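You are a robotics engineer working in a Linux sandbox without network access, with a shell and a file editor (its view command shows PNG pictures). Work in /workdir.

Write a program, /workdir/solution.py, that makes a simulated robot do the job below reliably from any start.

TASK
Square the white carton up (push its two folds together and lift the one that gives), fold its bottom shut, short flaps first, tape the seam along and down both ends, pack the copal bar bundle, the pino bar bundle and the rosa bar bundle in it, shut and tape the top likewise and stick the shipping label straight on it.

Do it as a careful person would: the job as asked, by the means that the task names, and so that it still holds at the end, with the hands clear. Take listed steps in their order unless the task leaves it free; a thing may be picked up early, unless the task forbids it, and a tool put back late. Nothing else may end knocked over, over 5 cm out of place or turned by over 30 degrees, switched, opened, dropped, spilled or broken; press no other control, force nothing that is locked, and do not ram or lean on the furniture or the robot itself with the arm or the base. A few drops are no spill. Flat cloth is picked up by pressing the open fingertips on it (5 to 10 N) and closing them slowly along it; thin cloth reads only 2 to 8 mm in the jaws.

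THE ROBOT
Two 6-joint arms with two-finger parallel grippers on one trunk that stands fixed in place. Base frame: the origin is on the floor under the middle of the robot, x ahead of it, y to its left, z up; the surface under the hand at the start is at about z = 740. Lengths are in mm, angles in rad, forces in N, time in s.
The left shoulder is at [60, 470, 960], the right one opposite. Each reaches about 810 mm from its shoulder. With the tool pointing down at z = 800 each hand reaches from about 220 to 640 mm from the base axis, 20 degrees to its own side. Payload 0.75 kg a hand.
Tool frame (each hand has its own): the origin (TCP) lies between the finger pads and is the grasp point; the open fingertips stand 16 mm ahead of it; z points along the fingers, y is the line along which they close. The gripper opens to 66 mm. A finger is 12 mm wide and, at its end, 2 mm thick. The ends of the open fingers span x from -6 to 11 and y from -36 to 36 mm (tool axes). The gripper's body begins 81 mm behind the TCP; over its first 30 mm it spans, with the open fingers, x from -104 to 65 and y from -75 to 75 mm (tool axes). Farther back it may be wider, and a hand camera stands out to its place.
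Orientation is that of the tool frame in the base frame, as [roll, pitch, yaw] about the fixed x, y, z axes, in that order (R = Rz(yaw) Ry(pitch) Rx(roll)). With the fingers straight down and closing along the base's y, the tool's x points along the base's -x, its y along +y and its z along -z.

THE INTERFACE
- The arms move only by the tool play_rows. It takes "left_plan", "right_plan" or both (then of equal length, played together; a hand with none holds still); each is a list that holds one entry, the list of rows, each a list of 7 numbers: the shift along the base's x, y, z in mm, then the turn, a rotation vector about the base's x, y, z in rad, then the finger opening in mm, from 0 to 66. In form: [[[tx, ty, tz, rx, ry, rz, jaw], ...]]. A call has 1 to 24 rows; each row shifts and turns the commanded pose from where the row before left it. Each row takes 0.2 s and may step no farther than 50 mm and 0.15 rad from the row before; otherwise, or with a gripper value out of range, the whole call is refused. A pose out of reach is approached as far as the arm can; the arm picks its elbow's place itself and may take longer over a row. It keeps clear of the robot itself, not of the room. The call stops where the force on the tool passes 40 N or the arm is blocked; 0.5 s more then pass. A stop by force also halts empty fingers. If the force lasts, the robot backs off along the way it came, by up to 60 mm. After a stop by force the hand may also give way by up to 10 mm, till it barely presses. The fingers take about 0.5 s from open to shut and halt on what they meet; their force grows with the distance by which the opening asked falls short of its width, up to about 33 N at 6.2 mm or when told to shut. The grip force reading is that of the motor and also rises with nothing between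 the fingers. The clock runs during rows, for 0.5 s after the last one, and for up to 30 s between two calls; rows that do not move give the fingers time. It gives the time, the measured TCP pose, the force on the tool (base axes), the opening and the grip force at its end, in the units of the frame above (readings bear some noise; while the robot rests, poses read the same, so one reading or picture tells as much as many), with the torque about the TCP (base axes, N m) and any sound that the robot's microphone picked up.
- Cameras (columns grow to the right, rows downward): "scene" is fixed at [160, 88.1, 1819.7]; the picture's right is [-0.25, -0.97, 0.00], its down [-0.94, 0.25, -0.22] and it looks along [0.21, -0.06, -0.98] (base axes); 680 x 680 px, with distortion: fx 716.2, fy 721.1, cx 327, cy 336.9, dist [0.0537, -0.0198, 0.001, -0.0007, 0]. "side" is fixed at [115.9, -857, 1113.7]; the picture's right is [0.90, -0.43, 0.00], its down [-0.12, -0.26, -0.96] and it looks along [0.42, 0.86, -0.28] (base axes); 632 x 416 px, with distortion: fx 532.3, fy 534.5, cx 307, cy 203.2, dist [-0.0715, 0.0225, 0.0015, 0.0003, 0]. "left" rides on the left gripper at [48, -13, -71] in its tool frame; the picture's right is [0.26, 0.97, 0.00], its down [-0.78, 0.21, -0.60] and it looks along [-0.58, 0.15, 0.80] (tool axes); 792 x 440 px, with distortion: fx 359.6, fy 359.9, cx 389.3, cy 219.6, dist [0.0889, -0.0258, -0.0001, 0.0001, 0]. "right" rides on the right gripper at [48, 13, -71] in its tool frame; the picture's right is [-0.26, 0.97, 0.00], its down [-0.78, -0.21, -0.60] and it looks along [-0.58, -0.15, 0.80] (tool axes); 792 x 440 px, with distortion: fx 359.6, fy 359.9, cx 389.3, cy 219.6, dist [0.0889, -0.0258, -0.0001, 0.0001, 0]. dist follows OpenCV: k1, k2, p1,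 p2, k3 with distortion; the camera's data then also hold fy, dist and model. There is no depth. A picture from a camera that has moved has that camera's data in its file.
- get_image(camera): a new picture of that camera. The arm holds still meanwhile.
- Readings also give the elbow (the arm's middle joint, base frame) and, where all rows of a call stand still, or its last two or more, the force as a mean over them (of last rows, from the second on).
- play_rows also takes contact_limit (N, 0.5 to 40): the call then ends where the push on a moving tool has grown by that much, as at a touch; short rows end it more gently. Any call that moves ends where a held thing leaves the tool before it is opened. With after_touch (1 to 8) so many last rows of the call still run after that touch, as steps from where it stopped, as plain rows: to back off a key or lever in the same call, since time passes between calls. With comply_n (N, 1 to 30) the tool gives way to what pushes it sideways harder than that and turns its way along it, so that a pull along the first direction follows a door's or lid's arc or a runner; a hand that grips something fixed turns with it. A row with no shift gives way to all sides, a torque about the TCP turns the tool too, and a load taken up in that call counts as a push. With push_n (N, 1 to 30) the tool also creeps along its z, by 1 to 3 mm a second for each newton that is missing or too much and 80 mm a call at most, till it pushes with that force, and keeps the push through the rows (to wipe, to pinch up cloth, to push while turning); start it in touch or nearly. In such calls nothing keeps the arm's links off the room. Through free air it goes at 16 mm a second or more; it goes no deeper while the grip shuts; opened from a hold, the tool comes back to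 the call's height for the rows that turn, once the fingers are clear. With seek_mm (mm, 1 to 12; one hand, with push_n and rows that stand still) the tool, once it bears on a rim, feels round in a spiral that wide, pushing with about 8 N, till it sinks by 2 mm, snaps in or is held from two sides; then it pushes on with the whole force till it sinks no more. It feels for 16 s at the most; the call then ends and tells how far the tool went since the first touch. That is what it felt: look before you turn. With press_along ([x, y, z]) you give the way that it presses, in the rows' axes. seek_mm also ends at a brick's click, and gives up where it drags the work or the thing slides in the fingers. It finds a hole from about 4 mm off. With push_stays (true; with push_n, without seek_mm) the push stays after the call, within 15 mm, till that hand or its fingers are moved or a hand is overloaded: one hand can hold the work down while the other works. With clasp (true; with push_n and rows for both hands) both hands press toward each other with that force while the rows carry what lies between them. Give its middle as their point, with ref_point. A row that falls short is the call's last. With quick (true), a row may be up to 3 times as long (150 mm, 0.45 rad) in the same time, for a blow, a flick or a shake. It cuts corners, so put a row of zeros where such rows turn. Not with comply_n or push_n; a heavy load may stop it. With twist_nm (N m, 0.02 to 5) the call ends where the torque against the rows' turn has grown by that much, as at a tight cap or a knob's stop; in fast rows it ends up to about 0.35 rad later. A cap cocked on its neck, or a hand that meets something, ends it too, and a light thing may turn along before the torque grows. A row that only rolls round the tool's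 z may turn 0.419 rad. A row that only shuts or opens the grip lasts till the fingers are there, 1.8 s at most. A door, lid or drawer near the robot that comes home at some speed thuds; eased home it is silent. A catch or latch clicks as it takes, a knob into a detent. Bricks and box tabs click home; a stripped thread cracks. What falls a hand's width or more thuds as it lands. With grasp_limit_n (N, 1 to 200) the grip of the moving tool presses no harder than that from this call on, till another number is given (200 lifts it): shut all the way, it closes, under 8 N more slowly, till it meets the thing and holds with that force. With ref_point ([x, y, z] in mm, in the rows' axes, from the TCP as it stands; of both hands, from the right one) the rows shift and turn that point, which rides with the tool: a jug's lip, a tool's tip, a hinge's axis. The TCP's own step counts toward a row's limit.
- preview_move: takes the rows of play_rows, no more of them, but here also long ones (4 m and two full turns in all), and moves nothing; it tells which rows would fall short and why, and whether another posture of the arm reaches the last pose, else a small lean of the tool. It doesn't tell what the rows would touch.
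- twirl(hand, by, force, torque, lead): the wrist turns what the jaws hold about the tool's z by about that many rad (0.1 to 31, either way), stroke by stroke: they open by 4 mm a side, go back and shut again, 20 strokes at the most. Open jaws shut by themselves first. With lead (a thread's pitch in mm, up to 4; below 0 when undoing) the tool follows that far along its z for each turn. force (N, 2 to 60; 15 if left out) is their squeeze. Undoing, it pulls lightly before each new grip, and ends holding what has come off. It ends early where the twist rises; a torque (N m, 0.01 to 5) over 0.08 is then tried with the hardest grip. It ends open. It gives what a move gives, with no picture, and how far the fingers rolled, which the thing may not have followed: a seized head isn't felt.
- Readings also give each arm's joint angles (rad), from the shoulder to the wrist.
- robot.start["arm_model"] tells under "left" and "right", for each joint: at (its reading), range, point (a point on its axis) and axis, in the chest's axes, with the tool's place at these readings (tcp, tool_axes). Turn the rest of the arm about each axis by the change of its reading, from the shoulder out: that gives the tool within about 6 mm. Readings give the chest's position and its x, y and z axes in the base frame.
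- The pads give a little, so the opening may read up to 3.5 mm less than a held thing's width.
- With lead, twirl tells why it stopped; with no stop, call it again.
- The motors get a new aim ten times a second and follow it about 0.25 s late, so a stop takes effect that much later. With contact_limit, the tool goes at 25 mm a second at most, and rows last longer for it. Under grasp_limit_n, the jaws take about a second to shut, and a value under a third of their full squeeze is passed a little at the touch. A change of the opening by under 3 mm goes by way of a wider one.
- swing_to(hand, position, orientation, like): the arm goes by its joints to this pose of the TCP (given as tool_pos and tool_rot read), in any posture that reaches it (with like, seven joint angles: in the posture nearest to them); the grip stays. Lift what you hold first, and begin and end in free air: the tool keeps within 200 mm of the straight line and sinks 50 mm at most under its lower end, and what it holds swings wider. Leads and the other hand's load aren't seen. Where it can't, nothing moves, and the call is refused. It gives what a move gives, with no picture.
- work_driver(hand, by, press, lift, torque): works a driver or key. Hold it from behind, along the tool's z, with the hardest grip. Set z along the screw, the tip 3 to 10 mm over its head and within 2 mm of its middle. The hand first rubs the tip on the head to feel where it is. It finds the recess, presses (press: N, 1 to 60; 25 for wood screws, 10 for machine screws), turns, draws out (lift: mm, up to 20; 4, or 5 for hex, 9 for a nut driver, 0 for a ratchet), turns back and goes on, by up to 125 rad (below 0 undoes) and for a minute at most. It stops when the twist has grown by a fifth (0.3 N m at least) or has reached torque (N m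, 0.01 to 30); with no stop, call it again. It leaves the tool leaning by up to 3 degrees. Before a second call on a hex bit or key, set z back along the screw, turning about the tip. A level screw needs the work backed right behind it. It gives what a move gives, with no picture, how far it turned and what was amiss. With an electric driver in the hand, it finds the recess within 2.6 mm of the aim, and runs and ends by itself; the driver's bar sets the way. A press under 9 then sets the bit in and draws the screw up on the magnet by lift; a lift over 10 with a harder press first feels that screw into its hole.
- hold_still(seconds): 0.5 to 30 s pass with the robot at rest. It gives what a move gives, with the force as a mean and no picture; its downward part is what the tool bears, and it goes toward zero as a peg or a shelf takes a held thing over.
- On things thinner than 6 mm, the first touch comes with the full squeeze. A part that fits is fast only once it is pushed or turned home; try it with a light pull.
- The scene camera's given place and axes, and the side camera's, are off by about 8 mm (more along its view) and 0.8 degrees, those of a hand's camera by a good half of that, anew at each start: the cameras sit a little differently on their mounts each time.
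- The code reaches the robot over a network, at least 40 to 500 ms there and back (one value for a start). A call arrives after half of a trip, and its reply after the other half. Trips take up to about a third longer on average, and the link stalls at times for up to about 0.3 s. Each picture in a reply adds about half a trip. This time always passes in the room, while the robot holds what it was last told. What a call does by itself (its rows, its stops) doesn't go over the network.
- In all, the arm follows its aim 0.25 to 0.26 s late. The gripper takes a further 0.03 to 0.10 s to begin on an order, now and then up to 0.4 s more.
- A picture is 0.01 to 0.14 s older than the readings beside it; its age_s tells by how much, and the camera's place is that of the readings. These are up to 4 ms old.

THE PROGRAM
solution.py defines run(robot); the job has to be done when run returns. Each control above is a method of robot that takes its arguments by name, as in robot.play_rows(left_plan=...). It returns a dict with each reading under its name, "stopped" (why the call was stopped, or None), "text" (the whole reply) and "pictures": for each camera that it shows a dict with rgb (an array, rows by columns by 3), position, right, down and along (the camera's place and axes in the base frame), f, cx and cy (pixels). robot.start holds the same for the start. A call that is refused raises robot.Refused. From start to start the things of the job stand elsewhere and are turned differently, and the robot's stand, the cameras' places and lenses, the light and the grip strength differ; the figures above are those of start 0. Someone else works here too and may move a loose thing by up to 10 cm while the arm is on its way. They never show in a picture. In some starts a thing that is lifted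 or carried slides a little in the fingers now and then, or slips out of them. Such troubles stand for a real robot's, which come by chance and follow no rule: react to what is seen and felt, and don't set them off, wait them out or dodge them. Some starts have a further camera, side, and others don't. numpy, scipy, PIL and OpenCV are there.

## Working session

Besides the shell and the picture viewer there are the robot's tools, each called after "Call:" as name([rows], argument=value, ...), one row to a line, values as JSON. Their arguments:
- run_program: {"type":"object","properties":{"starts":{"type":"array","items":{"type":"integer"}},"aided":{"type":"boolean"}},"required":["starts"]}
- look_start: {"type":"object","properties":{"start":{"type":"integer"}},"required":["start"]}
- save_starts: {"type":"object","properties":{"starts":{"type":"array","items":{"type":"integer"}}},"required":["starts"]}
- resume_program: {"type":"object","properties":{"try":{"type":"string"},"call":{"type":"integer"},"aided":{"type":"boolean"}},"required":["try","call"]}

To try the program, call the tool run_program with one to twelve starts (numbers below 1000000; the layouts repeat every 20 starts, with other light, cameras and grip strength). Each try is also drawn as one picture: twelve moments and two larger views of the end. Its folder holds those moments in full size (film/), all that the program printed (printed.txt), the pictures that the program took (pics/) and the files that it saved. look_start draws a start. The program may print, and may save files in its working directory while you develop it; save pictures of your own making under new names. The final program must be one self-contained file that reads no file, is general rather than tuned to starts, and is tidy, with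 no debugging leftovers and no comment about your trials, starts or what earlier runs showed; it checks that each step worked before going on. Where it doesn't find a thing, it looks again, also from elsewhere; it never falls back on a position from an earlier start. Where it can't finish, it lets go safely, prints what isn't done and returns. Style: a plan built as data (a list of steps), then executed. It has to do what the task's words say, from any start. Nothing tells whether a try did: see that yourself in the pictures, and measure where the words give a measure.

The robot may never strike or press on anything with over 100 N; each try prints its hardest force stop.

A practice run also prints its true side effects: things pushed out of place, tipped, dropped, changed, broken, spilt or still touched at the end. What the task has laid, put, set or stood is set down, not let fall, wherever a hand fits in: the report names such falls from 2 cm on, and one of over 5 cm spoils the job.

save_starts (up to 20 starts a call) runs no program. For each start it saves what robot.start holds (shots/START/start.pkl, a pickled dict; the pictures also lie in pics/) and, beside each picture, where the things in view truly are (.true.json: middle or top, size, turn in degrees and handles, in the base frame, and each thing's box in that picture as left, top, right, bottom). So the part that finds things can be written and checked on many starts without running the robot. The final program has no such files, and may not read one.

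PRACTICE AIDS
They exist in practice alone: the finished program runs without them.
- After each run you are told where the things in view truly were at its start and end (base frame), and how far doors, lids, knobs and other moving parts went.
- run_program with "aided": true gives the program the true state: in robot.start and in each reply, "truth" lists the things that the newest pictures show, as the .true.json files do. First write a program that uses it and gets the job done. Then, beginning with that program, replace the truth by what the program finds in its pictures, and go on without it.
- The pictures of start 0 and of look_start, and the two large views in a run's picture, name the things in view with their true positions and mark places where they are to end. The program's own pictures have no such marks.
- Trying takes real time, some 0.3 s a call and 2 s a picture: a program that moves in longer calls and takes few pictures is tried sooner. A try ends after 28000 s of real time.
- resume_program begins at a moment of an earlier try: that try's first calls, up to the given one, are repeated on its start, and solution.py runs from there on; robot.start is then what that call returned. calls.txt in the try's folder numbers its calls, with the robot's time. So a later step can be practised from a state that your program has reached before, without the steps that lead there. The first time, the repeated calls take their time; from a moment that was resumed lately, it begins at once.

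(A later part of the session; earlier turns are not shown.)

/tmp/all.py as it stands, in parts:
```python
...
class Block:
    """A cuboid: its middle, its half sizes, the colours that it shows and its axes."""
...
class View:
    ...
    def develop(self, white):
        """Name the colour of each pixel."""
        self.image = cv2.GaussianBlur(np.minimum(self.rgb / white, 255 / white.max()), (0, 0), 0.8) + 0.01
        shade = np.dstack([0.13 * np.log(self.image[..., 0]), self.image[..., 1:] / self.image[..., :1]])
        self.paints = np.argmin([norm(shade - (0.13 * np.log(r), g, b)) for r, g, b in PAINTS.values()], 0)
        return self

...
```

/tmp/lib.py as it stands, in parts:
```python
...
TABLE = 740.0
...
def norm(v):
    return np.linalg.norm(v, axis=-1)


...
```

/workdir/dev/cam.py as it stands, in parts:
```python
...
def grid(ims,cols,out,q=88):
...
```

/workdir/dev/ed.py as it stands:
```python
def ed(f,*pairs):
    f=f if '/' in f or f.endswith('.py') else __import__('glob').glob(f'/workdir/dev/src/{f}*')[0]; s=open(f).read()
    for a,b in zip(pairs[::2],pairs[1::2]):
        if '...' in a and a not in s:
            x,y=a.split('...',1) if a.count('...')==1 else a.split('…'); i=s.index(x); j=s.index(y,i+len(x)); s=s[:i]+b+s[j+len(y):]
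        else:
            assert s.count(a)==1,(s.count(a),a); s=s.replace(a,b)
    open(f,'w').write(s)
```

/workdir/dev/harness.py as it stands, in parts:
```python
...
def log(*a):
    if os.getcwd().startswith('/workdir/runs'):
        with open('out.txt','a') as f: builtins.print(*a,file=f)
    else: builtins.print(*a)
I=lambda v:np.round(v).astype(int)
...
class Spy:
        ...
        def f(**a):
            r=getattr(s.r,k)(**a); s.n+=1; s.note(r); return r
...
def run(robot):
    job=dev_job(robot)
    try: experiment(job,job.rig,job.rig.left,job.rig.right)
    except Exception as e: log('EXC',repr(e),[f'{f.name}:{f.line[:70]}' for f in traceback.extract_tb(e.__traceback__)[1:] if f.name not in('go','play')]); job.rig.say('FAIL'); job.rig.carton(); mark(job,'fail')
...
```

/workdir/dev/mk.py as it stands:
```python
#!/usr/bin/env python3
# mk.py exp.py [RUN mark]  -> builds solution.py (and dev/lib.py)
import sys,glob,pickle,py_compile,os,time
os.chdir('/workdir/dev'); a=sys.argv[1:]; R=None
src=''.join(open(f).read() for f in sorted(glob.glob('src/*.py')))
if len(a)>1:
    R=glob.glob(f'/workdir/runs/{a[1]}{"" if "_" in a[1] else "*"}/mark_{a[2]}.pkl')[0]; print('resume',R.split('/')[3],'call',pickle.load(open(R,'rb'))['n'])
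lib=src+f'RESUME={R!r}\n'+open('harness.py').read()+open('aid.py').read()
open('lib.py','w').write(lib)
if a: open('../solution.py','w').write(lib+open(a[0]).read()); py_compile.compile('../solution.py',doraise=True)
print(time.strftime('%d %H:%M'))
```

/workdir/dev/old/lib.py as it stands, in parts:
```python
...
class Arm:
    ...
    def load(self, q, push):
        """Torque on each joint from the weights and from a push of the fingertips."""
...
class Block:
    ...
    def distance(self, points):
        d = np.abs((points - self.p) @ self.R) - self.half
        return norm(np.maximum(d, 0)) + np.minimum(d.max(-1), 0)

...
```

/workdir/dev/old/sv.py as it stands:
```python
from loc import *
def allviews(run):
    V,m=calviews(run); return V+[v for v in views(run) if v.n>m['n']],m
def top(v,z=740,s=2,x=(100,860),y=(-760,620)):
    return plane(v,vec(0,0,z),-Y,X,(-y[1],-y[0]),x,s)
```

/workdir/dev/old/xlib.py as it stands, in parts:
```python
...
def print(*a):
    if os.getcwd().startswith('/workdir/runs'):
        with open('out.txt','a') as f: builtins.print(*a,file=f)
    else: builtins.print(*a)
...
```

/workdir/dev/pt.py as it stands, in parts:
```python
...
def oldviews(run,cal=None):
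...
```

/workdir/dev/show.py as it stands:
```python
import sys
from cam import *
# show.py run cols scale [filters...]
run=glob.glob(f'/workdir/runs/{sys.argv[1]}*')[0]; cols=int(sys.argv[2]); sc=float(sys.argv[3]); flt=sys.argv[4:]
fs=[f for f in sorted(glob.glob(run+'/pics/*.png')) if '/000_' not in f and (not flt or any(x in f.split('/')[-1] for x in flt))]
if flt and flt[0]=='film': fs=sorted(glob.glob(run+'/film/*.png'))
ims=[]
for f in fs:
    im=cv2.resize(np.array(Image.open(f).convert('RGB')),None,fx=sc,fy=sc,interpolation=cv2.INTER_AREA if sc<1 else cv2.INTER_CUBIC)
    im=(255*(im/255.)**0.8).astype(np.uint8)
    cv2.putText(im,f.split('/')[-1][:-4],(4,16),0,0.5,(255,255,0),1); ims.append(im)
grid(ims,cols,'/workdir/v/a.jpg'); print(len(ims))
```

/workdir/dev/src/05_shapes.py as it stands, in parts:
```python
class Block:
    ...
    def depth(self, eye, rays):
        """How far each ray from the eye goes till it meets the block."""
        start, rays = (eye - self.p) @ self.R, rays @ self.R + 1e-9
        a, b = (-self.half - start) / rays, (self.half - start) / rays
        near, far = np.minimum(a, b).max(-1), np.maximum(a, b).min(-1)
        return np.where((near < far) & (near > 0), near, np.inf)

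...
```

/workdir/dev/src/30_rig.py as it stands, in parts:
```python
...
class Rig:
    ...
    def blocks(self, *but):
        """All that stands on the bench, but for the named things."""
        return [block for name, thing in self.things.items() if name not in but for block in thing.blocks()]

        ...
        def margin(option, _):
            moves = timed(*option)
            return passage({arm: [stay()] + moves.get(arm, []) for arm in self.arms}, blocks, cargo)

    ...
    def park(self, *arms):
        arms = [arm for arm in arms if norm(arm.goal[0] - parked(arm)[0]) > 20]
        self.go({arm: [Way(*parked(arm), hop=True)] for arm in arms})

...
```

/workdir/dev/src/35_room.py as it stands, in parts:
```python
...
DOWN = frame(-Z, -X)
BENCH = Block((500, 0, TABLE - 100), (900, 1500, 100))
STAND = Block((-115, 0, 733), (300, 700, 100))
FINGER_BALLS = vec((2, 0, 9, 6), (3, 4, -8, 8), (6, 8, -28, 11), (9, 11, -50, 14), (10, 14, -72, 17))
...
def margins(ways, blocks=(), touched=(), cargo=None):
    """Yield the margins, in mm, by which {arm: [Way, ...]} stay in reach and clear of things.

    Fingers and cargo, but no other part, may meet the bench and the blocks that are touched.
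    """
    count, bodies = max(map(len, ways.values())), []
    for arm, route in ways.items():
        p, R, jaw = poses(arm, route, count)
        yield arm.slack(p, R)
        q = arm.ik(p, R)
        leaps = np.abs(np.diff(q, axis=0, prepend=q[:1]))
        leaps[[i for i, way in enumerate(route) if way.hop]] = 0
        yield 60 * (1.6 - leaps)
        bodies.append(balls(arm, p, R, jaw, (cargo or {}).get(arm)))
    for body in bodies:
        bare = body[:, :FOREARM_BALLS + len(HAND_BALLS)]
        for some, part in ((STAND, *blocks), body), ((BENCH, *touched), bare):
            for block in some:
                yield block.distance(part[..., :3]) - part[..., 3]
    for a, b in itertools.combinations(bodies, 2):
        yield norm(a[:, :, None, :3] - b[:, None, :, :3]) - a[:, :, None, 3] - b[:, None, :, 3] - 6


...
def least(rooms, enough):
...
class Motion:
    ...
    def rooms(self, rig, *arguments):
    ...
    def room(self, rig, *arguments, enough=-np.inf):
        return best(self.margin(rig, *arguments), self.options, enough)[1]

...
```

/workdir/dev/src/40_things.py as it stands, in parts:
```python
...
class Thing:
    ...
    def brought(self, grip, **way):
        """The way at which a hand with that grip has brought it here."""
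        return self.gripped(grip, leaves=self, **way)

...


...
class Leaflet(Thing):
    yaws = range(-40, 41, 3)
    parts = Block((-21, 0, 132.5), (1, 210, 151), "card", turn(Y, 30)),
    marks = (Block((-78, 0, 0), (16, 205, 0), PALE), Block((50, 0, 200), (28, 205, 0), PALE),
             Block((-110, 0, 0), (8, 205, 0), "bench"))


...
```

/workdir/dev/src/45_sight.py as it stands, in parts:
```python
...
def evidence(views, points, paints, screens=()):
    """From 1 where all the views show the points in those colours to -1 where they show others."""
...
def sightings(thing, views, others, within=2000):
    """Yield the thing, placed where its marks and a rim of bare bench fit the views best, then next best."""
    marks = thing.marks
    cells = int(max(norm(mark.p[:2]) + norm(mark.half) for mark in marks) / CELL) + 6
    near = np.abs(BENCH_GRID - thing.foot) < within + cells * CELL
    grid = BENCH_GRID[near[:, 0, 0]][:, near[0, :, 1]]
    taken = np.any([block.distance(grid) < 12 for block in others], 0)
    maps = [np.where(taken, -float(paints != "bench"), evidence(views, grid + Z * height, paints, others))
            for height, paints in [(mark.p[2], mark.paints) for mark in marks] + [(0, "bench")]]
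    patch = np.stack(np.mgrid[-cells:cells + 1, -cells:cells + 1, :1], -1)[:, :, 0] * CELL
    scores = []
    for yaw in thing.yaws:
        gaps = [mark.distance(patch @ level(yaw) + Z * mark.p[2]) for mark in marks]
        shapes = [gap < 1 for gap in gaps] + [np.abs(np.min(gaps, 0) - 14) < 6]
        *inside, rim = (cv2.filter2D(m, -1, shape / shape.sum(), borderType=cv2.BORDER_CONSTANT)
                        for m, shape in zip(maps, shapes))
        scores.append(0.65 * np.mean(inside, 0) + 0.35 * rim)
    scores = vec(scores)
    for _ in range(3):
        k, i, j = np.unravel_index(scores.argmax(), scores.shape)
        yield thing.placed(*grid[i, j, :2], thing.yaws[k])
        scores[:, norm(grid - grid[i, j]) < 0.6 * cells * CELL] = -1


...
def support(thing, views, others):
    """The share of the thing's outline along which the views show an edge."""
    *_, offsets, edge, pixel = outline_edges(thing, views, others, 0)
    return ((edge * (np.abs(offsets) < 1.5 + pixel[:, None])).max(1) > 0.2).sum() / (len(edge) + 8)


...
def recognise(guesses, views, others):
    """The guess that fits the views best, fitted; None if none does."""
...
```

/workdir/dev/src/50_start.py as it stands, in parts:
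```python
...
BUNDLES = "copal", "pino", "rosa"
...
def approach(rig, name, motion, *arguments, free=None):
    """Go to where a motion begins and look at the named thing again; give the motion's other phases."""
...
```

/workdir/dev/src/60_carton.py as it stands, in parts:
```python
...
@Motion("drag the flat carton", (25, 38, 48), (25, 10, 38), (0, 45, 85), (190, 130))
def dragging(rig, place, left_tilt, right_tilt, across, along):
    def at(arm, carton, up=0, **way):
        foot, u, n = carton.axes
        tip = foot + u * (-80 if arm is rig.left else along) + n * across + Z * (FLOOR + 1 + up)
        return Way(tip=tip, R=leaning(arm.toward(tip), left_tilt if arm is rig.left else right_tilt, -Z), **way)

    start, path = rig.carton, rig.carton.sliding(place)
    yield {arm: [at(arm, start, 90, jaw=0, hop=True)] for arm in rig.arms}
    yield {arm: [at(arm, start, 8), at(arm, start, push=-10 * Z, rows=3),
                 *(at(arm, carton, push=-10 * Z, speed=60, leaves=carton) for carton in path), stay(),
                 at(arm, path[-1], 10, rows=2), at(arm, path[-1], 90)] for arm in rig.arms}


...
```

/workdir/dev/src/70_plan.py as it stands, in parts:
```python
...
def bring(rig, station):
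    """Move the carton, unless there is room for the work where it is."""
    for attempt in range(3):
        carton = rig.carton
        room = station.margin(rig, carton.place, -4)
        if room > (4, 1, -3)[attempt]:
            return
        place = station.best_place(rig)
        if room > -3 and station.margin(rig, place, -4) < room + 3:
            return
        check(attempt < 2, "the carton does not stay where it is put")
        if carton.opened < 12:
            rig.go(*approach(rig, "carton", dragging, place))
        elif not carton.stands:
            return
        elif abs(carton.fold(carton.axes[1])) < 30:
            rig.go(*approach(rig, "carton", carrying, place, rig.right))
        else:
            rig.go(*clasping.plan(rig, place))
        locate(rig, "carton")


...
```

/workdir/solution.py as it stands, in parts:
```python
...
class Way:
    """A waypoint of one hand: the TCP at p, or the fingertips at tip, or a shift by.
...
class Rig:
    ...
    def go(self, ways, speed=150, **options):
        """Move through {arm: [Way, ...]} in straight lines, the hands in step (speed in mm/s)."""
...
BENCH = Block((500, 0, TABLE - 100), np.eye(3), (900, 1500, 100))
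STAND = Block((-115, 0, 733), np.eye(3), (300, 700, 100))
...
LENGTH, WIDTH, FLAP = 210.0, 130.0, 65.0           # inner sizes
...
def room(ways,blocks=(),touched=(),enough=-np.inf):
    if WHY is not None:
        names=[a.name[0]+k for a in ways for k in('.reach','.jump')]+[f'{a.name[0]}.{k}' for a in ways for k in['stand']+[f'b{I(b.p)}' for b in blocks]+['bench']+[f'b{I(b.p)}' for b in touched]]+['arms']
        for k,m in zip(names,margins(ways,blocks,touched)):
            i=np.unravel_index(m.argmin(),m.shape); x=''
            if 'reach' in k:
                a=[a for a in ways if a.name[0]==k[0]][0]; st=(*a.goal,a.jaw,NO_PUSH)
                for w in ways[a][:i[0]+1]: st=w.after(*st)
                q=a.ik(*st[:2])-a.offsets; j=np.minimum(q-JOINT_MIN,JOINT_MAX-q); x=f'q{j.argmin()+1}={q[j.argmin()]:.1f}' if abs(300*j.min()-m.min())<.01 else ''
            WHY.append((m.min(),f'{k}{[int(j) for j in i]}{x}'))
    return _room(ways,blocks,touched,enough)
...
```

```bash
        return heights
''','''        self.things = {}
''','''        self.album = []             # the views taken for the calibration
        self.things = {}
''','''    def other(self, arm):''','''    @property
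    def bench_front(self):
        return BENCH_GRID[np.argmax(self.bare.sum(1) > 60), 0, 0]

    def is_bare(self, points):
        cells = np.rint((points - BENCH_GRID[0, 0]) / CELL).astype(int)[:, :2]
        return self.bare[tuple(np.clip(cells, 0, vec(self.bare.shape) - 1).astype(int).T)].mean() > 0.95

    def other(self, arm):''','np.arange(1, count + 1) / count','fractions(count)')
ed('35','np.arange(1, count + 1) / count','fractions(count)')
ed('00','import copy','import collections\nimport copy','def stride(','''def fractions(count):
    return np.arange(1, count + 1) / count


def stride(''')
ed('40','''    def __init__(self, name, p=TABLE * Z, R=np.eye(3)):
        self.name, self.p, self.R = name, p, R
''','''    height = 0                      # of its origin, as it lies on the bench at first

    def __init__(self, name, p=None, R=np.eye(3)):
        self.name, self.p, self.R = name, Z * (TABLE + self.height) if p is None else p, R
''','''expected

    height''','''expected
    height''','''        R = level(yaw - self.yaw)
        return changed(self, p=vec(x, y, TABLE) + R @ (self.p - self.foot), R=R @ self.R)
''','''        return changed(self, p=vec(x, y, TABLE + self.height), R=level(yaw))
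''','''    def held(self, arm, grip):...R=R)
''','''    def held(self, tip, tool, grip):
        """The thing, where it is in that grip with the fingertips there and the tool turned so."""
        R = tool @ grip[1].T
        return changed(self, p=tip - R @ grip[0], R=R)
''','''
    def __init__(self, name):
        super().__init__(name, (TABLE + 27) * Z)...hangs
''','','''    roller = vec(235, -34, 0)
''','''    height = 27
    home = None                                  # its place at first
    hold = vec(40, 0, -24), leaning(X, 51, Z)    # the grip in which it hangs
    roller = vec(235, -34, 0)
''','''    yaws = range(-150, -9, 3)
...by end and wall
''','''    yaws = range(-150, -9, 3)
    height = WIDTH / 2 + CARD   # its origin is the middle that it has when square
    opened = 2.0                # angle between the front wall and the end walls
    flaps = np.zeros((2, 4))    # folded inward, by end and wall
''','''    @property
    def stands(self):''','''    @property
    def spread(self):
        if self.stands:
            return 10, 10, 1.5, 1, 1, 4, 2, *[1.5 if self.folds.min() > 80 else 8] * 4
        return 10, 10, 1, 0, 0, 4, 1 + self.opened / 20

    @property
    def stands(self):''','''    @property
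    def rim(self):''','''    @property
    def folds(self):
        return self.flaps[self.upper]

    @property
    def rim(self):''','return self.p[2] + LONG_CREASE - TABLE','return 2 * LONG_CREASE + (CARD / 2 if self.upper == TOP else FLAP)',
'return self.flaps[self.upper, self.wall(outward)]','return self.folds[self.wall(outward)]','self.flaps[self.upper] + x[7:11]','self.folds + x[7:11]',
'''    def rolled(''','''    def placed(self, x, y, yaw):
        R = level(yaw - self.yaw)
        return changed(self, p=vec(x, y, TABLE) + R @ (self.p - self.foot), R=R @ self.R)

    def rolled(''','''Block(outlet, (41, 26, 0), "card"))
''','''Block(outlet, (41, 26, 0), "card"))

    @property
    def label(self):
        return Label("label", self.p + self.R @ self.outlet, self.R)
''')
ed('45','others, within):','others, within=2000):','''def overview(rig...is not to be seen")
''','''def overview(rig, target, swivel=0, free=None):
    """Pictures of a place from the fixed cameras and from the free hands, which go to see it."""
    arms = free or rig.arms
    rig.go({arm: viewing.plan(rig, arm, target, swivel)[0][arm] for arm in arms})
    return rig.glance(*arms)


def locate(rig, name, views=None, free=None):
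    """Find the named thing in these views, or else in new ones from here and there; give the views."""
    def looks():
        if views:
            yield views, 120
        gathered = []
        for swivel, within in (0, 160), (-30, 2000), (25, 2000):
            gathered += overview(rig, thing.p, swivel, free)
            yield gathered, within

    thing, others = rig.things[name], rig.blocks(name)
    for some, within in looks():
        found = recognise(itertools.chain([thing], sightings(thing, some, others, within)), some, others)
        if found:
            rig.note(found)
            return some
    raise Trouble(f"the {name} is not to be seen")


def grip_on(rig, arm, name, grip, spread, watching):
    """How the hand truly holds the named thing, which it should have in that grip; None if that is not seen."""
    views, others = rig.glance(*watching), rig.blocks(name)
    thing = rig.things[name].held(arm.tip, arm.pose[1], grip)
    thing = fit(thing, views, others, spread, thing.R)
    return thing.grip(arm.tip, arm.pose[1]) if support(thing, views, others) > 0.4 else None

''')
E
cat src/*.py > /tmp/all.py; python3 -c "exec(open('/tmp/all.py').read())" ; wc /tmp/all.py; python3 -m pyflakes /tmp/all.py 2>&1 | head
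```

```text
 1969 11621 87802 /tmp/all.py
python3.13: No module named pyflakes
```

```bash
cd /workdir/dev; export OMP_NUM_THREADS=1; sed -i "s/lib.attempt(g,'x',survey); dump/lib.attempt(g,'x',survey); del g.look; dump/" sv.py; timeout 570 python3 sv.py
```

```text
(no output)
```

```bash
cd /workdir/dev; export OMP_NUM_THREADS=1; ls -la surveys; top -bn1 | head -12; timeout 200 python3 -u -c "
import sv,cProfile,pstats
cProfile.run('sv.f(24)','/tmp/p'); pstats.Stats('/tmp/p').sort_stats('cumtime').print_stats(16)" | cut -c1-150
```

```text
total 1448
drwxr-xr-x 2 agent agent  4096 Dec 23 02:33 .
drwxr-xr-x 6 agent agent  4096 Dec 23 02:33 ..
-rw-r--r-- 1 agent agent 73658 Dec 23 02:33 20.pkl
-rw-r--r-- 1 agent agent 73522 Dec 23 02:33 21.pkl
-rw-r--r-- 1 agent agent 73658 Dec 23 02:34 22.pkl
-rw-r--r-- 1 agent agent 73522 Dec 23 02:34 23.pkl
-rw-r--r-- 1 agent agent 73658 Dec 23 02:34 24.pkl
-rw-r--r-- 1 agent agent 73324 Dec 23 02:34 25.pkl
-rw-r--r-- 1 agent agent 73658 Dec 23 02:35 26.pkl
-rw-r--r-- 1 agent agent 73522 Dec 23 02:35 27.pkl
-rw-r--r-- 1 agent agent 73658 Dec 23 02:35 28.pkl
-rw-r--r-- 1 agent agent 73522 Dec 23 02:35 29.pkl
-rw-r--r-- 1 agent agent 73658 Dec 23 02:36 30.pkl
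-rw-r--r-- 1 agent agent 73522 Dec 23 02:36 31.pkl
-rw-r--r-- 1 agent agent 73658 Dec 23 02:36 32.pkl
-rw-r--r-- 1 agent agent 73522 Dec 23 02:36 33.pkl
-rw-r--r-- 1 agent agent 73658 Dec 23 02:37 34.pkl
-rw-r--r-- 1 agent agent 73522 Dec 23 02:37 35.pkl
-rw-r--r-- 1 agent agent 73658 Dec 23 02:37 36.pkl
-rw-r--r-- 1 agent agent 73522 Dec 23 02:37 37.pkl
-rw-r--r-- 1 agent agent 73658 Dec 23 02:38 38.pkl
-rw-r--r-- 1 agent agent 73522 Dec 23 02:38 39.pkl
top - 02:38:11 up  4:32,  0 users,  load average: 1.78, 1.73, 1.20
Tasks: 79 total, 1 running, 78 sleep, 0 d-sleep, 0 stopped, 0 zombie
%Cpu(s):  2.3 us,  0.0 sy,  0.0 ni, 95.3 id,  2.3 wa,  0.0 hi,  0.0 si,  0.0 st 
MiB Mem :   3984.7 total,   3482.0 free,    304.5 used,    421.7 buff/cache     
MiB Swap:      0.0 total,      0.0 free,      0.0 used.   3680.3 avail Mem 

  PID USER      PR  NI    VIRT    RES    SHR S  %CPU  %MEM     TIME+ COMMAND
    1 root      10 -10   66060  13640   9916 S   0.0   0.3   0:40.92 process_a+
    2 root      20   0       0      0      0 S   0.0   0.0   0:00.00 kthreadd
    3 root      20   0       0      0      0 S   0.0   0.0   0:00.00 pool_work+
    4 root       0 -20       0      0      0 I   0.0   0.0   0:00.00 kworker/R+
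    5 root       0 -20       0      0      0 I   0.0   0.0   0:00.00 kworker/R+
24 survey z-0.8 front 188.0 [8,8,9,9,8,8,7,3,0] 24s
Wed Dec 23 02:38:36 2026    /tmp/p

         1629334 function calls (1628856 primitive calls) in 24.252 seconds

   Ordered by: cumulative time
   List reduced from 701 to 16 due to restriction <16>

   ncalls  tottime  percall  cumtime  percall filename:lineno(function)
     12/1    0.000    0.000   24.252   24.252 {built-in method builtins.exec}
        1    0.000    0.000   24.252   24.252 <string>:1(<module>)
        1    0.000    0.000   24.252   24.252 /workdir/dev/sv.py:17(f)
        1    0.000    0.000   24.053   24.053 /workdir/dev/lib.py:2108(attempt)
        1    0.000    0.000   24.050   24.050 /workdir/dev/lib.py:1936(attempt)
        1    0.004    0.004   24.050   24.050 /workdir/dev/lib.py:1308(survey)
        7    0.000    0.000   20.190    2.884 /workdir/dev/lib.py:1202(recognise)
       16    0.107    0.007   18.816    1.176 /workdir/dev/lib.py:1108(sightings)
       25    0.220    0.009   15.367    0.615 /workdir/dev/lib.py:1098(evidence)
     1584    2.588    0.002   14.226    0.009 /workdir/dev/lib.py:351(shows)
    76188   10.698    0.000   10.698    0.000 {method 'reduce' of 'numpy.ufunc' objects}
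    27248    1.857    0.000   10.061    0.000 /workdir/dev/lib.py:132(depth)
    28274    0.010    0.000    4.510    0.000 {method 'max' of 'numpy.ndarray' objects}
    27264    0.009    0.000    4.105    0.000 {method 'min' of 'numpy.ndarray' objects}
```

```bash
cd /workdir/dev; export OMP_NUM_THREADS=1; python3 - <<'E'
from ed import ed
ed('00','''    return np.linalg.norm(v, axis=-1)
''','''    return np.sqrt(np.einsum("...i,...i", v, v))


def largest(v):
    return functools.reduce(np.maximum, v.T).T
''')
ed('05','np.minimum(d.max(-1), 0)','np.minimum(largest(d), 0)','np.minimum(a, b).max(-1), np.maximum(a, b).min(-1)','largest(np.minimum(a, b)), -largest(-np.maximum(a, b))')
ed('harness.py','else: builtins.print(s)','else: builtins.print(s,flush=True)')
E
./mk.py; python3 - <<'E'
from lib import *
L=pickle.load(open('layouts.pkl','rb'))
for s in range(20,40):
    g=loads(f'surveys/{s}.pkl')[0]; T=L[s]
    log(s,f'z{g.origin[2]:.1f} front {g.bench_front}',*[f'{k}{I(e)}' for k,t in g.things.items() if (tt:=true_thing(T,k,g.shift)) and np.abs(e:=error_of(t,tt)).max()>2],I(g.things['leaflet'].place) if 'leaflet' in g.things else 'NO LEAFLET')
E
timeout 500 python3 dry.py 24
```

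```text
23 02:38
20 z0.7 front 228.0 [732 -222 1]
21 z-0.7 front 220.0 [667 -136 -4]
22 z1.7 front 188.0 leaflet[2 -2 0 0] copal[-2 1 0 -1] [682 -151 -1]
23 z-0.2 front 188.0 leaflet[2 -1 0 0] pino[-2 0 0 -1] [669 -207 -2]
24 z-0.8 front 188.0 leaflet[2 -2 0 0] pino[-2 2 0 0] [638 -126 4]
25 z1.4 front 276.0 NO LEAFLET
26 z-0.1 front 196.0 carton[2 -1 0 0] [675 -163 -1]
27 z-0.2 front 220.0 [697 -206 -8]
28 z-0.4 front 276.0 [762 -218 1]
29 z-2.3 front 188.0 leaflet[2 -1 0 0] [686 -253 -1]
30 z-1.4 front 188.0 [618 -177 1]
31 z1.4 front 228.0 leaflet[2 -2 0 0] rosa[-3 1 0 0] [743 -245 0]
32 z2.7 front 232.0 rosa[2 -1 0 -1] [740 -333 1]
33 z-2.8 front 224.0 [736 -242 0]
34 z-1.4 front 188.0 [683 -248 0]
35 z-1.0 front 224.0 [692 -165 6]
36 z0.5 front 232.0 [688 -224 -4]
37 z-2.7 front 224.0 leaflet[2 -1 0 0] [718 -87 -3]
38 z0.5 front 224.0 leaflet[2 -1 0 0] pino[16 149 0 50] rosa[326 -621 0 -65] [673 -176 0]
39 z-2.8 front 188.0 [648 -195 2]multiprocessing.pool.RemoteTraceback: 
"""
Traceback (most recent call last):
  File "/workdir/dev/dry.py", line 32, in h
    def h(s): f(s,int(os.environ.get('UPTO',99)))
              ~^^^^^^^^^^^^^^^^^^^^^^^^^^^^^^^^^^
  File "/workdir/dev/dry.py", line 27, in f
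    try: st.action(g,*st.arguments)
         ~~~~~~~~~^^^^^^^^^^^^^^^^^
  File "/workdir/dev/lib.py", line 1728, in return_gun
    first.leaves = gun.held(first.tip, first.R, gun.hold)
                   ~~~~~~~~^^^^^^^^^^^^^^^^^^^^^^^^^^^^^^
  File "/workdir/dev/lib.py", line 916, in held
    return changed(self, p=tip - R @ grip[0], R=R)
                           ~~~~^~~~~~~~~~~~~
TypeError: unsupported operand type(s) for -: 'NoneType' and 'float'
"""

The above exception was the direct cause of the following exception:

Traceback (most recent call last):
  File "/workdir/dev/dry.py", line 33, in <module>
    Pool(2).map(h,[int(a) for a in sys.argv[1:]] or range(20,40),1)
    ~~~~~~~~~~~^^^^^^^^^^^^^^^^^^^^^^^^^^^^^^^^^^^^^^^^^^^^^^^^^^^^
TypeError: unsupported operand type(s) for -: 'NoneType' and 'float'
```

```bash
cd /workdir/dev; export OMP_NUM_THREADS=1; python3 - <<'E'
from ed import ed
ed('45','''def recognise(...    return found
''','''def recognise(guesses, views, others, doubted=0):
    """The first guess that fits the views, fitted; the first few are doubted, unless they fit very well."""
    found, most = None, 0.52
    for count, guess in enumerate(guesses):
        thing = fit(guess, views, others, guess.spread)
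        share = support(thing, views, others)
        if share > most:
            found, most = thing, share + 0.03
        if found and (share > 0.8 or count >= doubted):
            break
    return found
''','within)), some, others)','within)), some, others, 1)')
ed('65','''    yield {rig.right: [Way(p + 260 * Z + 80 * reach * ahead, R, hop=True),''','''    yield {rig.right: [gun.held(p + 244 * Z + 80 * reach * ahead, R, gun.hold).brought(gun.hold, hop=True),''','''        first = lower[arm][0]
        first.leaves = gun.held(first.tip, first.R, gun.hold)
''','',''', (1, 0.6), touches=("gun",))''',''', (1, 0.6))''')
E
./mk.py; python3 sv.py 38 25; python3 show.py 058_start25 3 .6 scene side 003_; timeout 500 python3 dry.py 24
```

```text
23 02:38
38 survey z1.4 front 224.0 pino[-3 0 0 -1] [7,8,9,9,8,7,8] 15s
25 survey z1.4 front 276.0 NO LEAFLET [7,9,9,4,4,1,4,4,1,9,9,9] 18s
2multiprocessing.pool.RemoteTraceback: 
"""
Traceback (most recent call last):
  File "/workdir/dev/dry.py", line 32, in h
    def h(s): f(s,int(os.environ.get('UPTO',99)))
              ~^^^^^^^^^^^^^^^^^^^^^^^^^^^^^^^^^^
  File "/workdir/dev/dry.py", line 27, in f
    try: st.action(g,*st.arguments)
         ~~~~~~~~~^^^^^^^^^^^^^^^^^
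  File "/workdir/dev/lib.py", line 1581, in turn_over
    *roll, let_go = approach(rig, "carton", turning)
                    ~~~~~~~~^^^^^^^^^^^^^^^^^^^^^^^^
  File "/workdir/dev/lib.py", line 1282, in approach
    before, variant = rig.things[name], motion.variant(rig, *arguments)
                                        ~~~~~~~~~~~~~~^^^^^^^^^^^^^^^^^
  File "/workdir/dev/lib.py", line 2099, in variant
    if m<TALK: log('  plan',s.purpose,o,why(s,rig,*a,*o))
                                        ~~~^^^^^^^^^^^^^
  File "/workdir/dev/lib.py", line 2096, in why
    return f'm{m:.0f} '+(min(W)[1] if min(W)[0]<=m else 'thing')*(m<10)
                        ~~~~~~~~~~~~~~~~~~~~~~~~~~~~~~~~~~~~~~~~^^~~~~~
TypeError: can't multiply sequence by non-int of type 'numpy.bool'
"""

The above exception was the direct cause of the following exception:

Traceback (most recent call last):
  File "/workdir/dev/dry.py", line 33, in <module>
    Pool(2).map(h,[int(a) for a in sys.argv[1:]] or range(20,40),1)
    ~~~~~~~~~~~^^^^^^^^^^^^^^^^^^^^^^^^^^^^^^^^^^^^^^^^^^^^^^^^^^^^
TypeError: can't multiply sequence by non-int of type 'numpy.bool'
```

View /workdir/v/a.jpg

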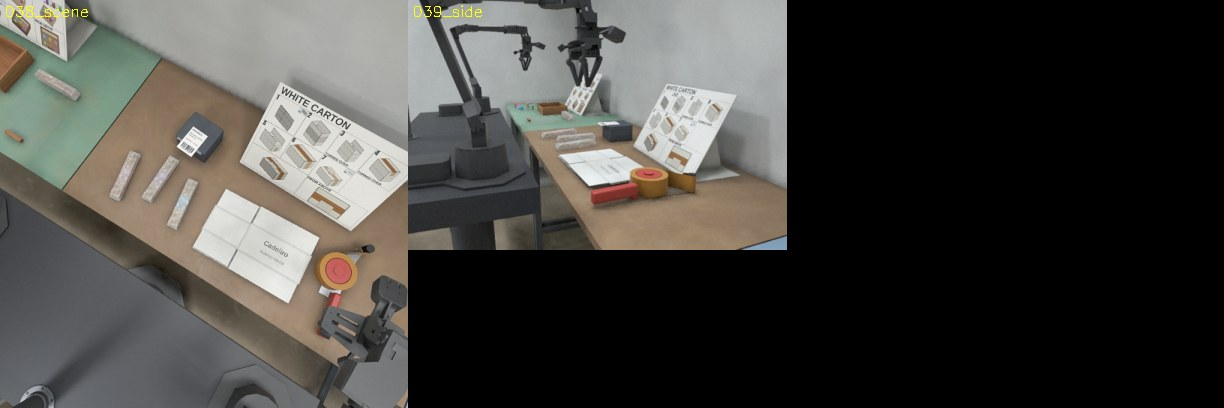

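```bash
cd /workdir/dev; export OMP_NUM_THREADS=1; python3 - <<'E'
from ed import ed
ed('40','''Block((-110, 0, 0), (8, 205, 0), "bench"))''','''Block((-110, 0, 0), (8, 205, 0), "bench"), Block((-80, 230, 0), (16, 14, 0), "bench"),
             Block((-80, -230, 0), (16, 14, 0), "bench"))''')
ed('harness.py',"'thing')*(m<10)","'thing')*int(m<10)")
E
./mk.py; python3 sv.py 20 25;  timeout 500 python3 dry.py 24 25
```

```text
23 02:39
25 survey z1.4 front 276.0 [7,9,9,0,8,9,9,9] 16s
20 survey z0.7 front 228.0 leaflet[4 -210 0 0] [8,9,9,2,0,5,8,9,8] 16s
*25 sim47 cpu0 3:lay [600 170 25] m19 0s | 4:lay [400 275 0] m12 0s | 5:work [387 -100 -88] m17 0s | 5:plan drag the flat carton (38,25,0,130) m-29 l.reach[2]q2=1.3 | 5 TROUBLE the left hand cannot reach there
*24 sim633 cpu25 3:lay [400 260 25] m11 0s | 4:lay [300 365 25] m14 0s | 7:work [368 -135 -45] m20 0s | 8:work [368 -135 -45] m20 0s | 15:work [350 -110 -62] m3 9s | 15:travel [None,0,3] -13 ['f','bring'] | 16:plan turn the carton over (-15,26,-1) m3 r.bench[2,17] | 16:work [347 -64 -50] m9 2s | 23:work [368 -135 -45] m14 0s
```

```bash
cd /workdir/dev; export OMP_NUM_THREADS=1; cat > t1.py <<'E'
from sv import *
from cam import grid
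ims=[]
for s in(20,25):
    g,V=oldviews(f'/workdir/runs/058_start{s}'); V=V[:16]; h=loads(f'surveys/{s}.pkl')[0]
    for v in V: v.develop(h.whites.get(v.name,h.whites['scene']))
    O=h.blocks('leaflet',*BUNDLES)
    for z,p in((0,PALE),(200,PALE),(200,'card'),(0,'bench')):
        e=evidence(V,BENCH_GRID+Z*z,p,O)[::-1,::-1]; ims.append(np.dstack([(e*127+128).astype(np.uint8)]*3))
grid(ims,4,'/workdir/v/a.jpg')
E
python3 t1.py
```

```text
(no output)
```

View /workdir/v/a.jpg

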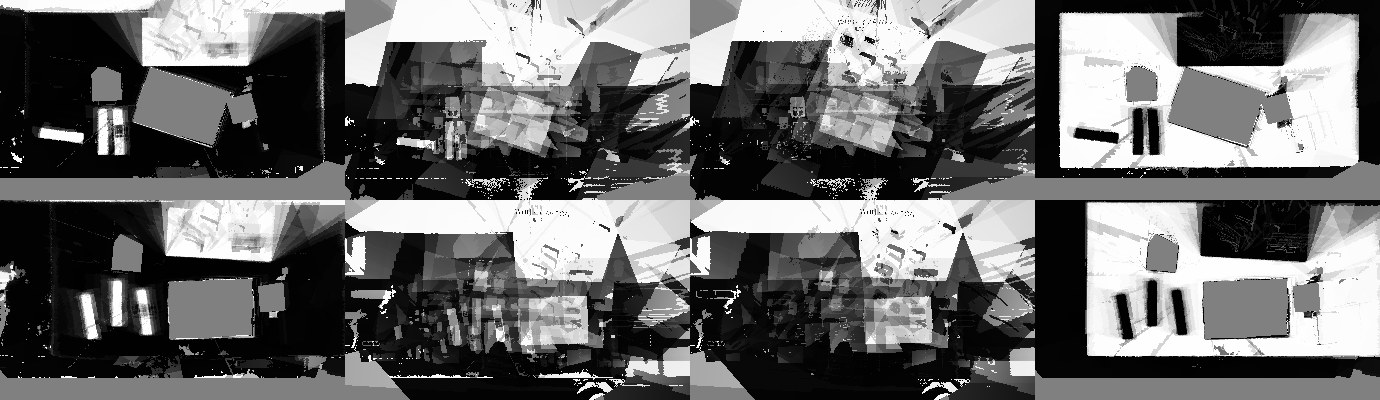

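```bash
cd /workdir/dev; export OMP_NUM_THREADS=1; python3 - <<'E'
from ed import ed
ed('40','''    marks = (Block((-78, 0, 0), (16, 205, 0), PALE)...(16, 14, 0), "bench"))
''','''    marks = (Block((-55, 0, 0), (40, 205, 0), PALE),
             Block((-80, 228, 0), (16, 12, 0), "bench"), Block((-80, -228, 0), (16, 12, 0), "bench"))
''')
ed('60','''(25, 38, 48), (25, 10, 38), (0, 45, 85), (190, 130))''','''(25, 38, 47), (25, 10, 38), (0, 45, -45, 85, -85), (190, 130))''','(-80 if arm','(-90 if arm')
E
./mk.py; python3 sv.py | cut -c1-90
```

```text
23 02:40
21 survey z-0.7 front 220.0 [8,8,9,0,9,8,9,8] 14s
20 survey z0.7 front 228.0 leaflet[5 -209 0 0] [8,9,9,0,5,5,8,9,8] 16s
22 survey z1.7 front 188.0 leaflet[2 -64 0 0] [8,9,9,4,5,8,9,8] 15s
23 survey z-0.2 front 188.0 [8,8,9,9,9,9,8] 14s
25 survey z1.4 front 276.0 [7,9,9,8,9,9,9] 14s
24 survey z-0.7 front 188.0 NO LEAFLET [8,8,9,0,0,1,0,0,1,8,8,8] 18s
26 survey z-0.1 front 196.0 leaflet[4 90 0 0] [8,9,9,5,8,8,8] 15s
27 survey z-0.0 front 220.0 leaflet[-7 -61 0 0] [7,9,9,5,5,1,4,5,9,9,8] 18s
28 survey z-0.4 front 276.0 [7,9,9,0,9,8,9,8] 16s
29 survey z-2.3 front 188.0 leaflet[3 -88 0 0] [8,8,9,0,1,3,0,3,5,9,8,9] 17s
30 survey z-1.4 front 188.0 [8,7,9,0,9,8,8,8] 14s
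31 survey z1.4 front 228.0 rosa[-3 1 0 0] [7,9,9,9,9,9,8] 13s
32 survey z2.7 front 232.0 [7,9,9,9,8,9,8] 14s
33 survey z-2.8 front 224.0 [7,9,9,0,9,8,8,9] 13s
34 survey z-1.4 front 188.0 leaflet[4 137 0 0] [8,8,9,0,5,9,9,8] 14s
35 survey z-0.7 front 224.0 NO LEAFLET [7,8,9,1,0,2,1,0,2,9,9,9] 16s
36 survey z0.5 front 232.0 NO LEAFLET [8,9,9,3,3,1,3,3,1,8,9,9] 17s
37 survey z-2.7 front 224.0 leaflet[12 163 0 -1] [8,9,9,6,8,9,7] 13s
38 survey z1.4 front 224.0 pino[-3 0 0 -1] [7,8,9,9,8,7,8] 13s
39 survey z-2.8 front 188.0 leaflet[-2 164 0 -1] [7,8,9,1,0,5,7,8,8] 12s
```

```bash
cd /workdir/dev; export OMP_NUM_THREADS=1; UPTO=12 timeout 550 python3 dry.py
```

```text
*21 sim188 cpu1 4:lay [480 260 25] m16 0s | 7:work [368 -135 -45] m20 0s | 8:work [368 -135 -45] m20 0s
*20 sim197 cpu1 4:lay [480 245 0] m10 0s | 5:work [369 -100 -88] m13 0s | 7:work [368 -135 -45] m20 0s | 8:work [368 -135 -45] m20 0s
*23 sim223 cpu3 3:lay [500 275 0] m14 0s | 4:lay [280 260 -90] m-2 2s | 4:plan move a bundle (10,0,0) m-2 thing | 5:work [387 -136 -88] m11 1s | 7:work [368 -135 -45] m20 0s | 8:work [368 -135 -45] m20 0s
*24 sim209 cpu1 3:lay [400 260 25] m12 0s | 4:lay [300 365 25] m15 0s | 7:work [368 -135 -45] m20 0s | 8:work [368 -135 -45] m20 0s
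*25 sim220 cpu1 3:lay [600 170 25] m19 0s | 4:lay [400 275 0] m12 0s | 5:work [387 -100 -88] m17 0s | 7:work [368 -135 -45] m20 0s | 8:work [368 -135 -45] m20 0s
*26 sim196 cpu1 4:lay [300 305 0] m18 0s | 5:work [387 -100 -94] m21 0s | 7:work [368 -135 -45] m20 0s | 8:work [368 -135 -45] m20 0s
*27 sim204 cpu1 3:lay [340 275 0] m14 0s | 4:lay [540 230 0] m11 0s | 7:work [368 -135 -45] m20 0s | 8:work [368 -135 -45] m20 0s
*28 sim216 cpu1 3:lay [500 185 25] m13 0s | 4:lay [300 215 -90] m12 0s | 5:work [387 -100 -88] m17 0s | 7:work [368 -135 -45] m20 0s | 8:work [368 -135 -45] m20 0s
*29 sim221 cpu2 3:lay [420 215 -25] m13 0s | 4:lay [620 155 0] m17 0s | 5:work [387 -100 -82] m14 0s | 7:work [368 -135 -45] m20 0s | 8:work [368 -135 -45] m20 0s
*30 sim196 cpu1 4:lay [320 365 0] m22 0s | 5:work [387 -100 -88] m12 0s | 7:work [368 -135 -45] m19 0s | 8:work [368 -135 -45] m19 0s
*31 sim217 cpu3 2:lay [340 215 25] m11 0s | 3:lay [320 275 25] m11 0s | 5:work [351 -100 -88] m14 1s | 5:plan drag the flat carton (25,10,-45,190) m2 thing | 7:work [368 -135 -45] m20 0s | 8:work [368 -135 -45] m20 0s
*22 sim199 cpu14 4:lay [480 215 0] m2 11s | 4:plan move a bundle (10,0,0) m2 thing | 5:work [387 -160 -88] m15 2s | 7:work [368 -135 -45] m20 0s | 8:work [368 -135 -45] m20 0s
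*33 sim222 cpu4 3:lay [520 170 0] m13 0s | 4:lay [280 215 -90] m14 0s | 5:work [351 -118 -82] m10 3s | 5:plan drag the flat carton (25,10,-85,190) m2 l.stand[7,7] | 7:work [368 -135 -45] m20 0s | 8:work [368 -135 -45] m20 0s
*34 sim235 cpu2 2:lay [440 200 -50] m22 0s | 3:lay [300 200 -50] m17 0s | 4:lay [500 230 -50] m13 0s | 5:work [369 -100 -88] m12 1s | 7:work [368 -135 -45] m20 0s | 8:work [368 -135 -45] m20 0s
*32 sim65 cpu8 2:lay [380 200 -25] m42 0s | 3:lay [580 140 0] m12 0s | 4:lay [440 245 -25] m13 0s | 5:work [351 -136 -82] m10 7s | 5:plan drag the flat carton (38,10,0,190) m-10 l.reach[2]q2=1.2 | 5 TROUBLE the left hand cannot reach there
*35 sim224 cpu1 3:lay [460 245 -90] m11 0s | 4:lay [600 290 0] m18 0s | 5:work [387 -100 -88] m17 0s | 7:work [368 -135 -45] m20 0s | 8:work [368 -135 -45] m20 0s
*37 sim187 cpu1 4:lay [580 350 0] m11 0s | 7:work [368 -135 -45] m20 0s | 8:work [368 -135 -45] m20 0s
*36 sim219 cpu1 2:lay [360 215 0] m19 0s | 3:lay [360 290 0] m23 0s | 4:lay [580 200 0] m11 0s | 7:work [368 -135 -45] m20 0s | 8:work [368 -135 -45] m20 0s
*38 sim217 cpu1 3:lay [500 290 25] m11 0s | 4:lay [340 380 0] m8 0s | 5:work [387 -100 -88] m17 0s | 7:work [368 -135 -45] m20 0s | 8:work [368 -135 -45] m20 0s
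*39 sim222 cpu7 3:lay [420 215 -90] m12 0s | 4:lay [300 365 0] m9 5s | 5:work [387 -136 -88] m12 1s | 7:work [368 -135 -45] m20 0s | 8:work [368 -135 -45] m20 0s
```

```bash
cd /workdir/dev; export OMP_NUM_THREADS=1; python3 - <<'E'
from ed import ed
ed('45','0.65 * np.mean(inside, 0) + 0.35 * rim','np.mean(inside, 0) + np.min(inside, 0) + rim')
ed('60','def dragging(rig, place, left_tilt','def dragging(rig, place, arms, left_tilt','''        tip = foot + u * (-90 if arm is rig.left else along) + n * across + Z * (FLOOR + 1 + up)
''','''        spot = u * WIDTH / 2 if len(arms) == 1 else u * (-90 if arm is rig.left else along) + n * across
        tip = foot + spot + Z * (FLOOR + 1 + up)
''','hop=True)] for arm in rig.arms}','hop=True)] for arm in arms}','90)] for arm in rig.arms}','90)] for arm in arms}')
ed('70','''            rig.go(*approach(rig, "carton", dragging, place))
''','''            arms = rig.arms if dragging.room(rig, place, rig.arms) > 0 else [rig.right]
            rig.go(*approach(rig, "carton", dragging, place, arms))
''')
ed('35','''        for some, part in ((STAND, *blocks), body), ((BENCH, *touched), bare):
''','''        yield 4 * (bare[..., 2] - bare[..., 3] - TABLE)   # heights are known best
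        for some, part in ((STAND, *blocks), body), (touched, bare):
''','''BENCH = Block((500, 0, TABLE - 100), (900, 1500, 100))
''','')
ed('harness.py',"for k in['stand']+[f'b{I(b.p)}' for b in blocks]+['bench']","for k in['bench','stand']+[f'b{I(b.p)}' for b in blocks]",
'def why(motion,rig,*args):','def why(f):','m=least(motion.rooms(rig,*args),-np.inf)','m=f()','why(s,rig,*a,*o)','why(lambda:least(s.rooms(rig,*a,*o),-np.inf))',"round(m),[f.name for f in traceback.extract_stack()[-5:-3]]","why(lambda:margin(o,0)),[f.name for f in traceback.extract_stack()[-5:-3]]")
E
./mk.py; python3 sv.py | cut -c1-90 | sed 's/survey.*front//' | tr '\n' ' '
```

```text
23 02:44
21  220.0 [8,8,9,9,8,9,8] 14s 20  228.0 [8,9,9,9,8,9,8] 15s 23  188.0 [8,8,9,9,9,9,8] 14s 22  188.0 [8,9,9,9,8,9,8] 15s 25  276.0 [7,9,9,8,9,9,9] 15s 24  188.0 [8,8,9,9,8,8,7] 15s 27  220.0 [7,9,9,9,9,9,8] 15s 26  196.0 [8,9,9,9,8,8,8] 15s 29  188.0 [7,8,9,9,9,8,9] 15s 28  276.0 [7,9,9,9,8,9,8] 16s 31  228.0 rosa[-3 1 0 0] [7,9,9,9,9,9,8] 16s 30  188.0 [8,7,9,9,8,8,8] 18s 32  232.0 [7,9,9,9,8,9,8] 17s 33  224.0 [7,9,9,9,8,8,9] 16s 35  224.0 [7,8,9,9,9,9,8] 16s 34  188.0 leaflet[1 -89 0 0] [8,8,9,3,5,9,9,8] 17s 37  224.0 leaflet[6 54 0 0] [8,9,9,5,8,9,7] 14s 36  232.0 leaflet[-2 -62 0 0] [8,9,9,3,5,8,9,9] 15s 39  188.0 [7,8,9,9,7,8,8] 14s 38  224.0 pino[-3 0 0 -1] [7,8,9,9,8,7,8] 14s 
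```

```bash
cd /workdir/dev; export OMP_NUM_THREADS=1; timeout 570 python3 dry.py | sed -E 's/[234]:lay[^|]*\| //g; s/[578]:work[^|]*m[12][0-9] [0-9]s \| //g'
```

```text
*21 sim611 cpu18 115:travel [None,1,3] m-13 r.stand[0,91] ['f','bring'] | 16:work [347 -64 -50] m9 2s | 23:work [368 -135 -45] m16 0s
*20 sim644 cpu19 115:travel [None,0,3] m-13 r.stand[0,91] ['f','bring'] | 16:work [347 -64 -50] m9 2s | 23:work [368 -135 -45] m16 0s
*23 sim665 cpu9 4:plan move a bundle (10,0,0) m-2 thing | 16:work [347 -64 -50] m9 2s | 23:work [368 -135 -45] m16 0s
*24 sim633 cpu18 115:travel [None,0,3] m-13 r.stand[0,91] ['f','bring'] | 16:work [347 -64 -50] m9 2s | 23:work [368 -135 -45] m14 0s
*22 sim606 cpu35 4:plan move a bundle (10,0,0) m2 thing | 16:work [347 -100 -62] m3 8s | 17:work [347 -100 -62] m3 7s | 20:plan move a bundle (20,0,0) m3 thing | 23:work [368 -135 -45] m16 0s
*25 sim668 cpu24 115:travel [None,0,3] m-13 r.stand[0,91] ['f','bring'] | 16:work [347 -100 -62] m3 5s | 17:work [347 -100 -62] m3 4s | 20:plan move a bundle (28,20,0) m3 l.reach[5] | 23:work [368 -135 -45] m16 0s
*27 sim639 cpu4 16:work [347 -64 -50] m9 1s | 23:work [368 -135 -45] m16 0s
*26 sim645 cpu31 115:travel [None,0,3] m-13 r.stand[0,91] ['f','bring'] | 16:work [347 -100 -62] m1 8s | 17:work [347 -100 -62] m1 7s | 22:plan move a bundle (20,0,0) m1 thing | 23:work [368 -135 -45] m16 0s
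*28 sim657 cpu15 115:travel [None,0,3] m-13 r.stand[0,91] ['f','bring'] | 16:work [347 -64 -50] m9 1s | 23:work [368 -135 -45] m16 0s
*29 sim656 cpu9 16:work [347 -82 -68] m5 5s | 23:work [368 -135 -45] m16 0s
*30 sim645 cpu20 115:travel [None,0,1] m-13 r.stand[0,97] ['f','bring'] | 16:work [347 -64 -50] m9 2s | 23:work [350 -135 -51] m14 4s
*31 sim664 cpu19 5:plan drag the flat carton (25,10,-45,190) m2 thing | 115:travel [None,0,3] m-13 r.stand[0,91] ['f','bring'] | 16:work [347 -64 -50] m9 2s | 23:work [368 -135 -45] m16 0s
*33 sim668 cpu9 5:plan drag the flat carton (25,10,-85,190) m2 l.stand[7,7] | 16:work [347 -64 -50] m9 2s | 23:work [368 -135 -45] m16 0s
*34 sim675 cpu6 16:work [347 -64 -50] m9 2s | 23:work [368 -135 -45] m16 0s
*35 sim662 cpu5 16:work [347 -64 -50] m9 1s | 23:work [368 -135 -45] m16 0s
*32 sim713 cpu36 5:plan drag the flat carton (25,10,0,190) m4 thing | 115:travel [None,0,3] m-13 r.stand[0,91] ['f','bring'] | 16:work [347 -64 -50] m9 2s | 23:work [368 -135 -45] m16 0s | 30:work [368 -195 -55] m11 1s | 30:plan slide the carton (33,43) m3 l.stand[1,18] | 30:travel [None,0,2] m-12 r.stand[0,84] ['f','bring']
*36 sim669 cpu25 115:travel [None,0,3] m-13 r.stand[0,91] ['f','bring'] | 16:work [347 -82 -50] m3 5s | 17:work [347 -82 -50] m3 5s | 19:plan move a bundle (10,-20,0) m3 l.t[278 0 864][9,18] | 23:work [368 -135 -45] m16 0s
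*37 sim621 cpu17 115:travel [None,0,3] m-13 r.stand[0,91] ['f','bring'] | 16:work [347 -82 -50] m8 3s | 23:work [368 -135 -45] m16 0s
*38 sim672 cpu18 115:travel [None,0,3] m-13 r.stand[0,91] ['f','bring'] | 16:work [347 -64 -50] m9 2s | 23:work [368 -135 -45] m16 0s
*39 sim684 cpu25 115:travel [None,0,3] m-13 r.stand[0,91] ['f','bring'] | 16:work [347 -64 -50] m9 2s | 23:work [368 -135 -45] m14 0s
```

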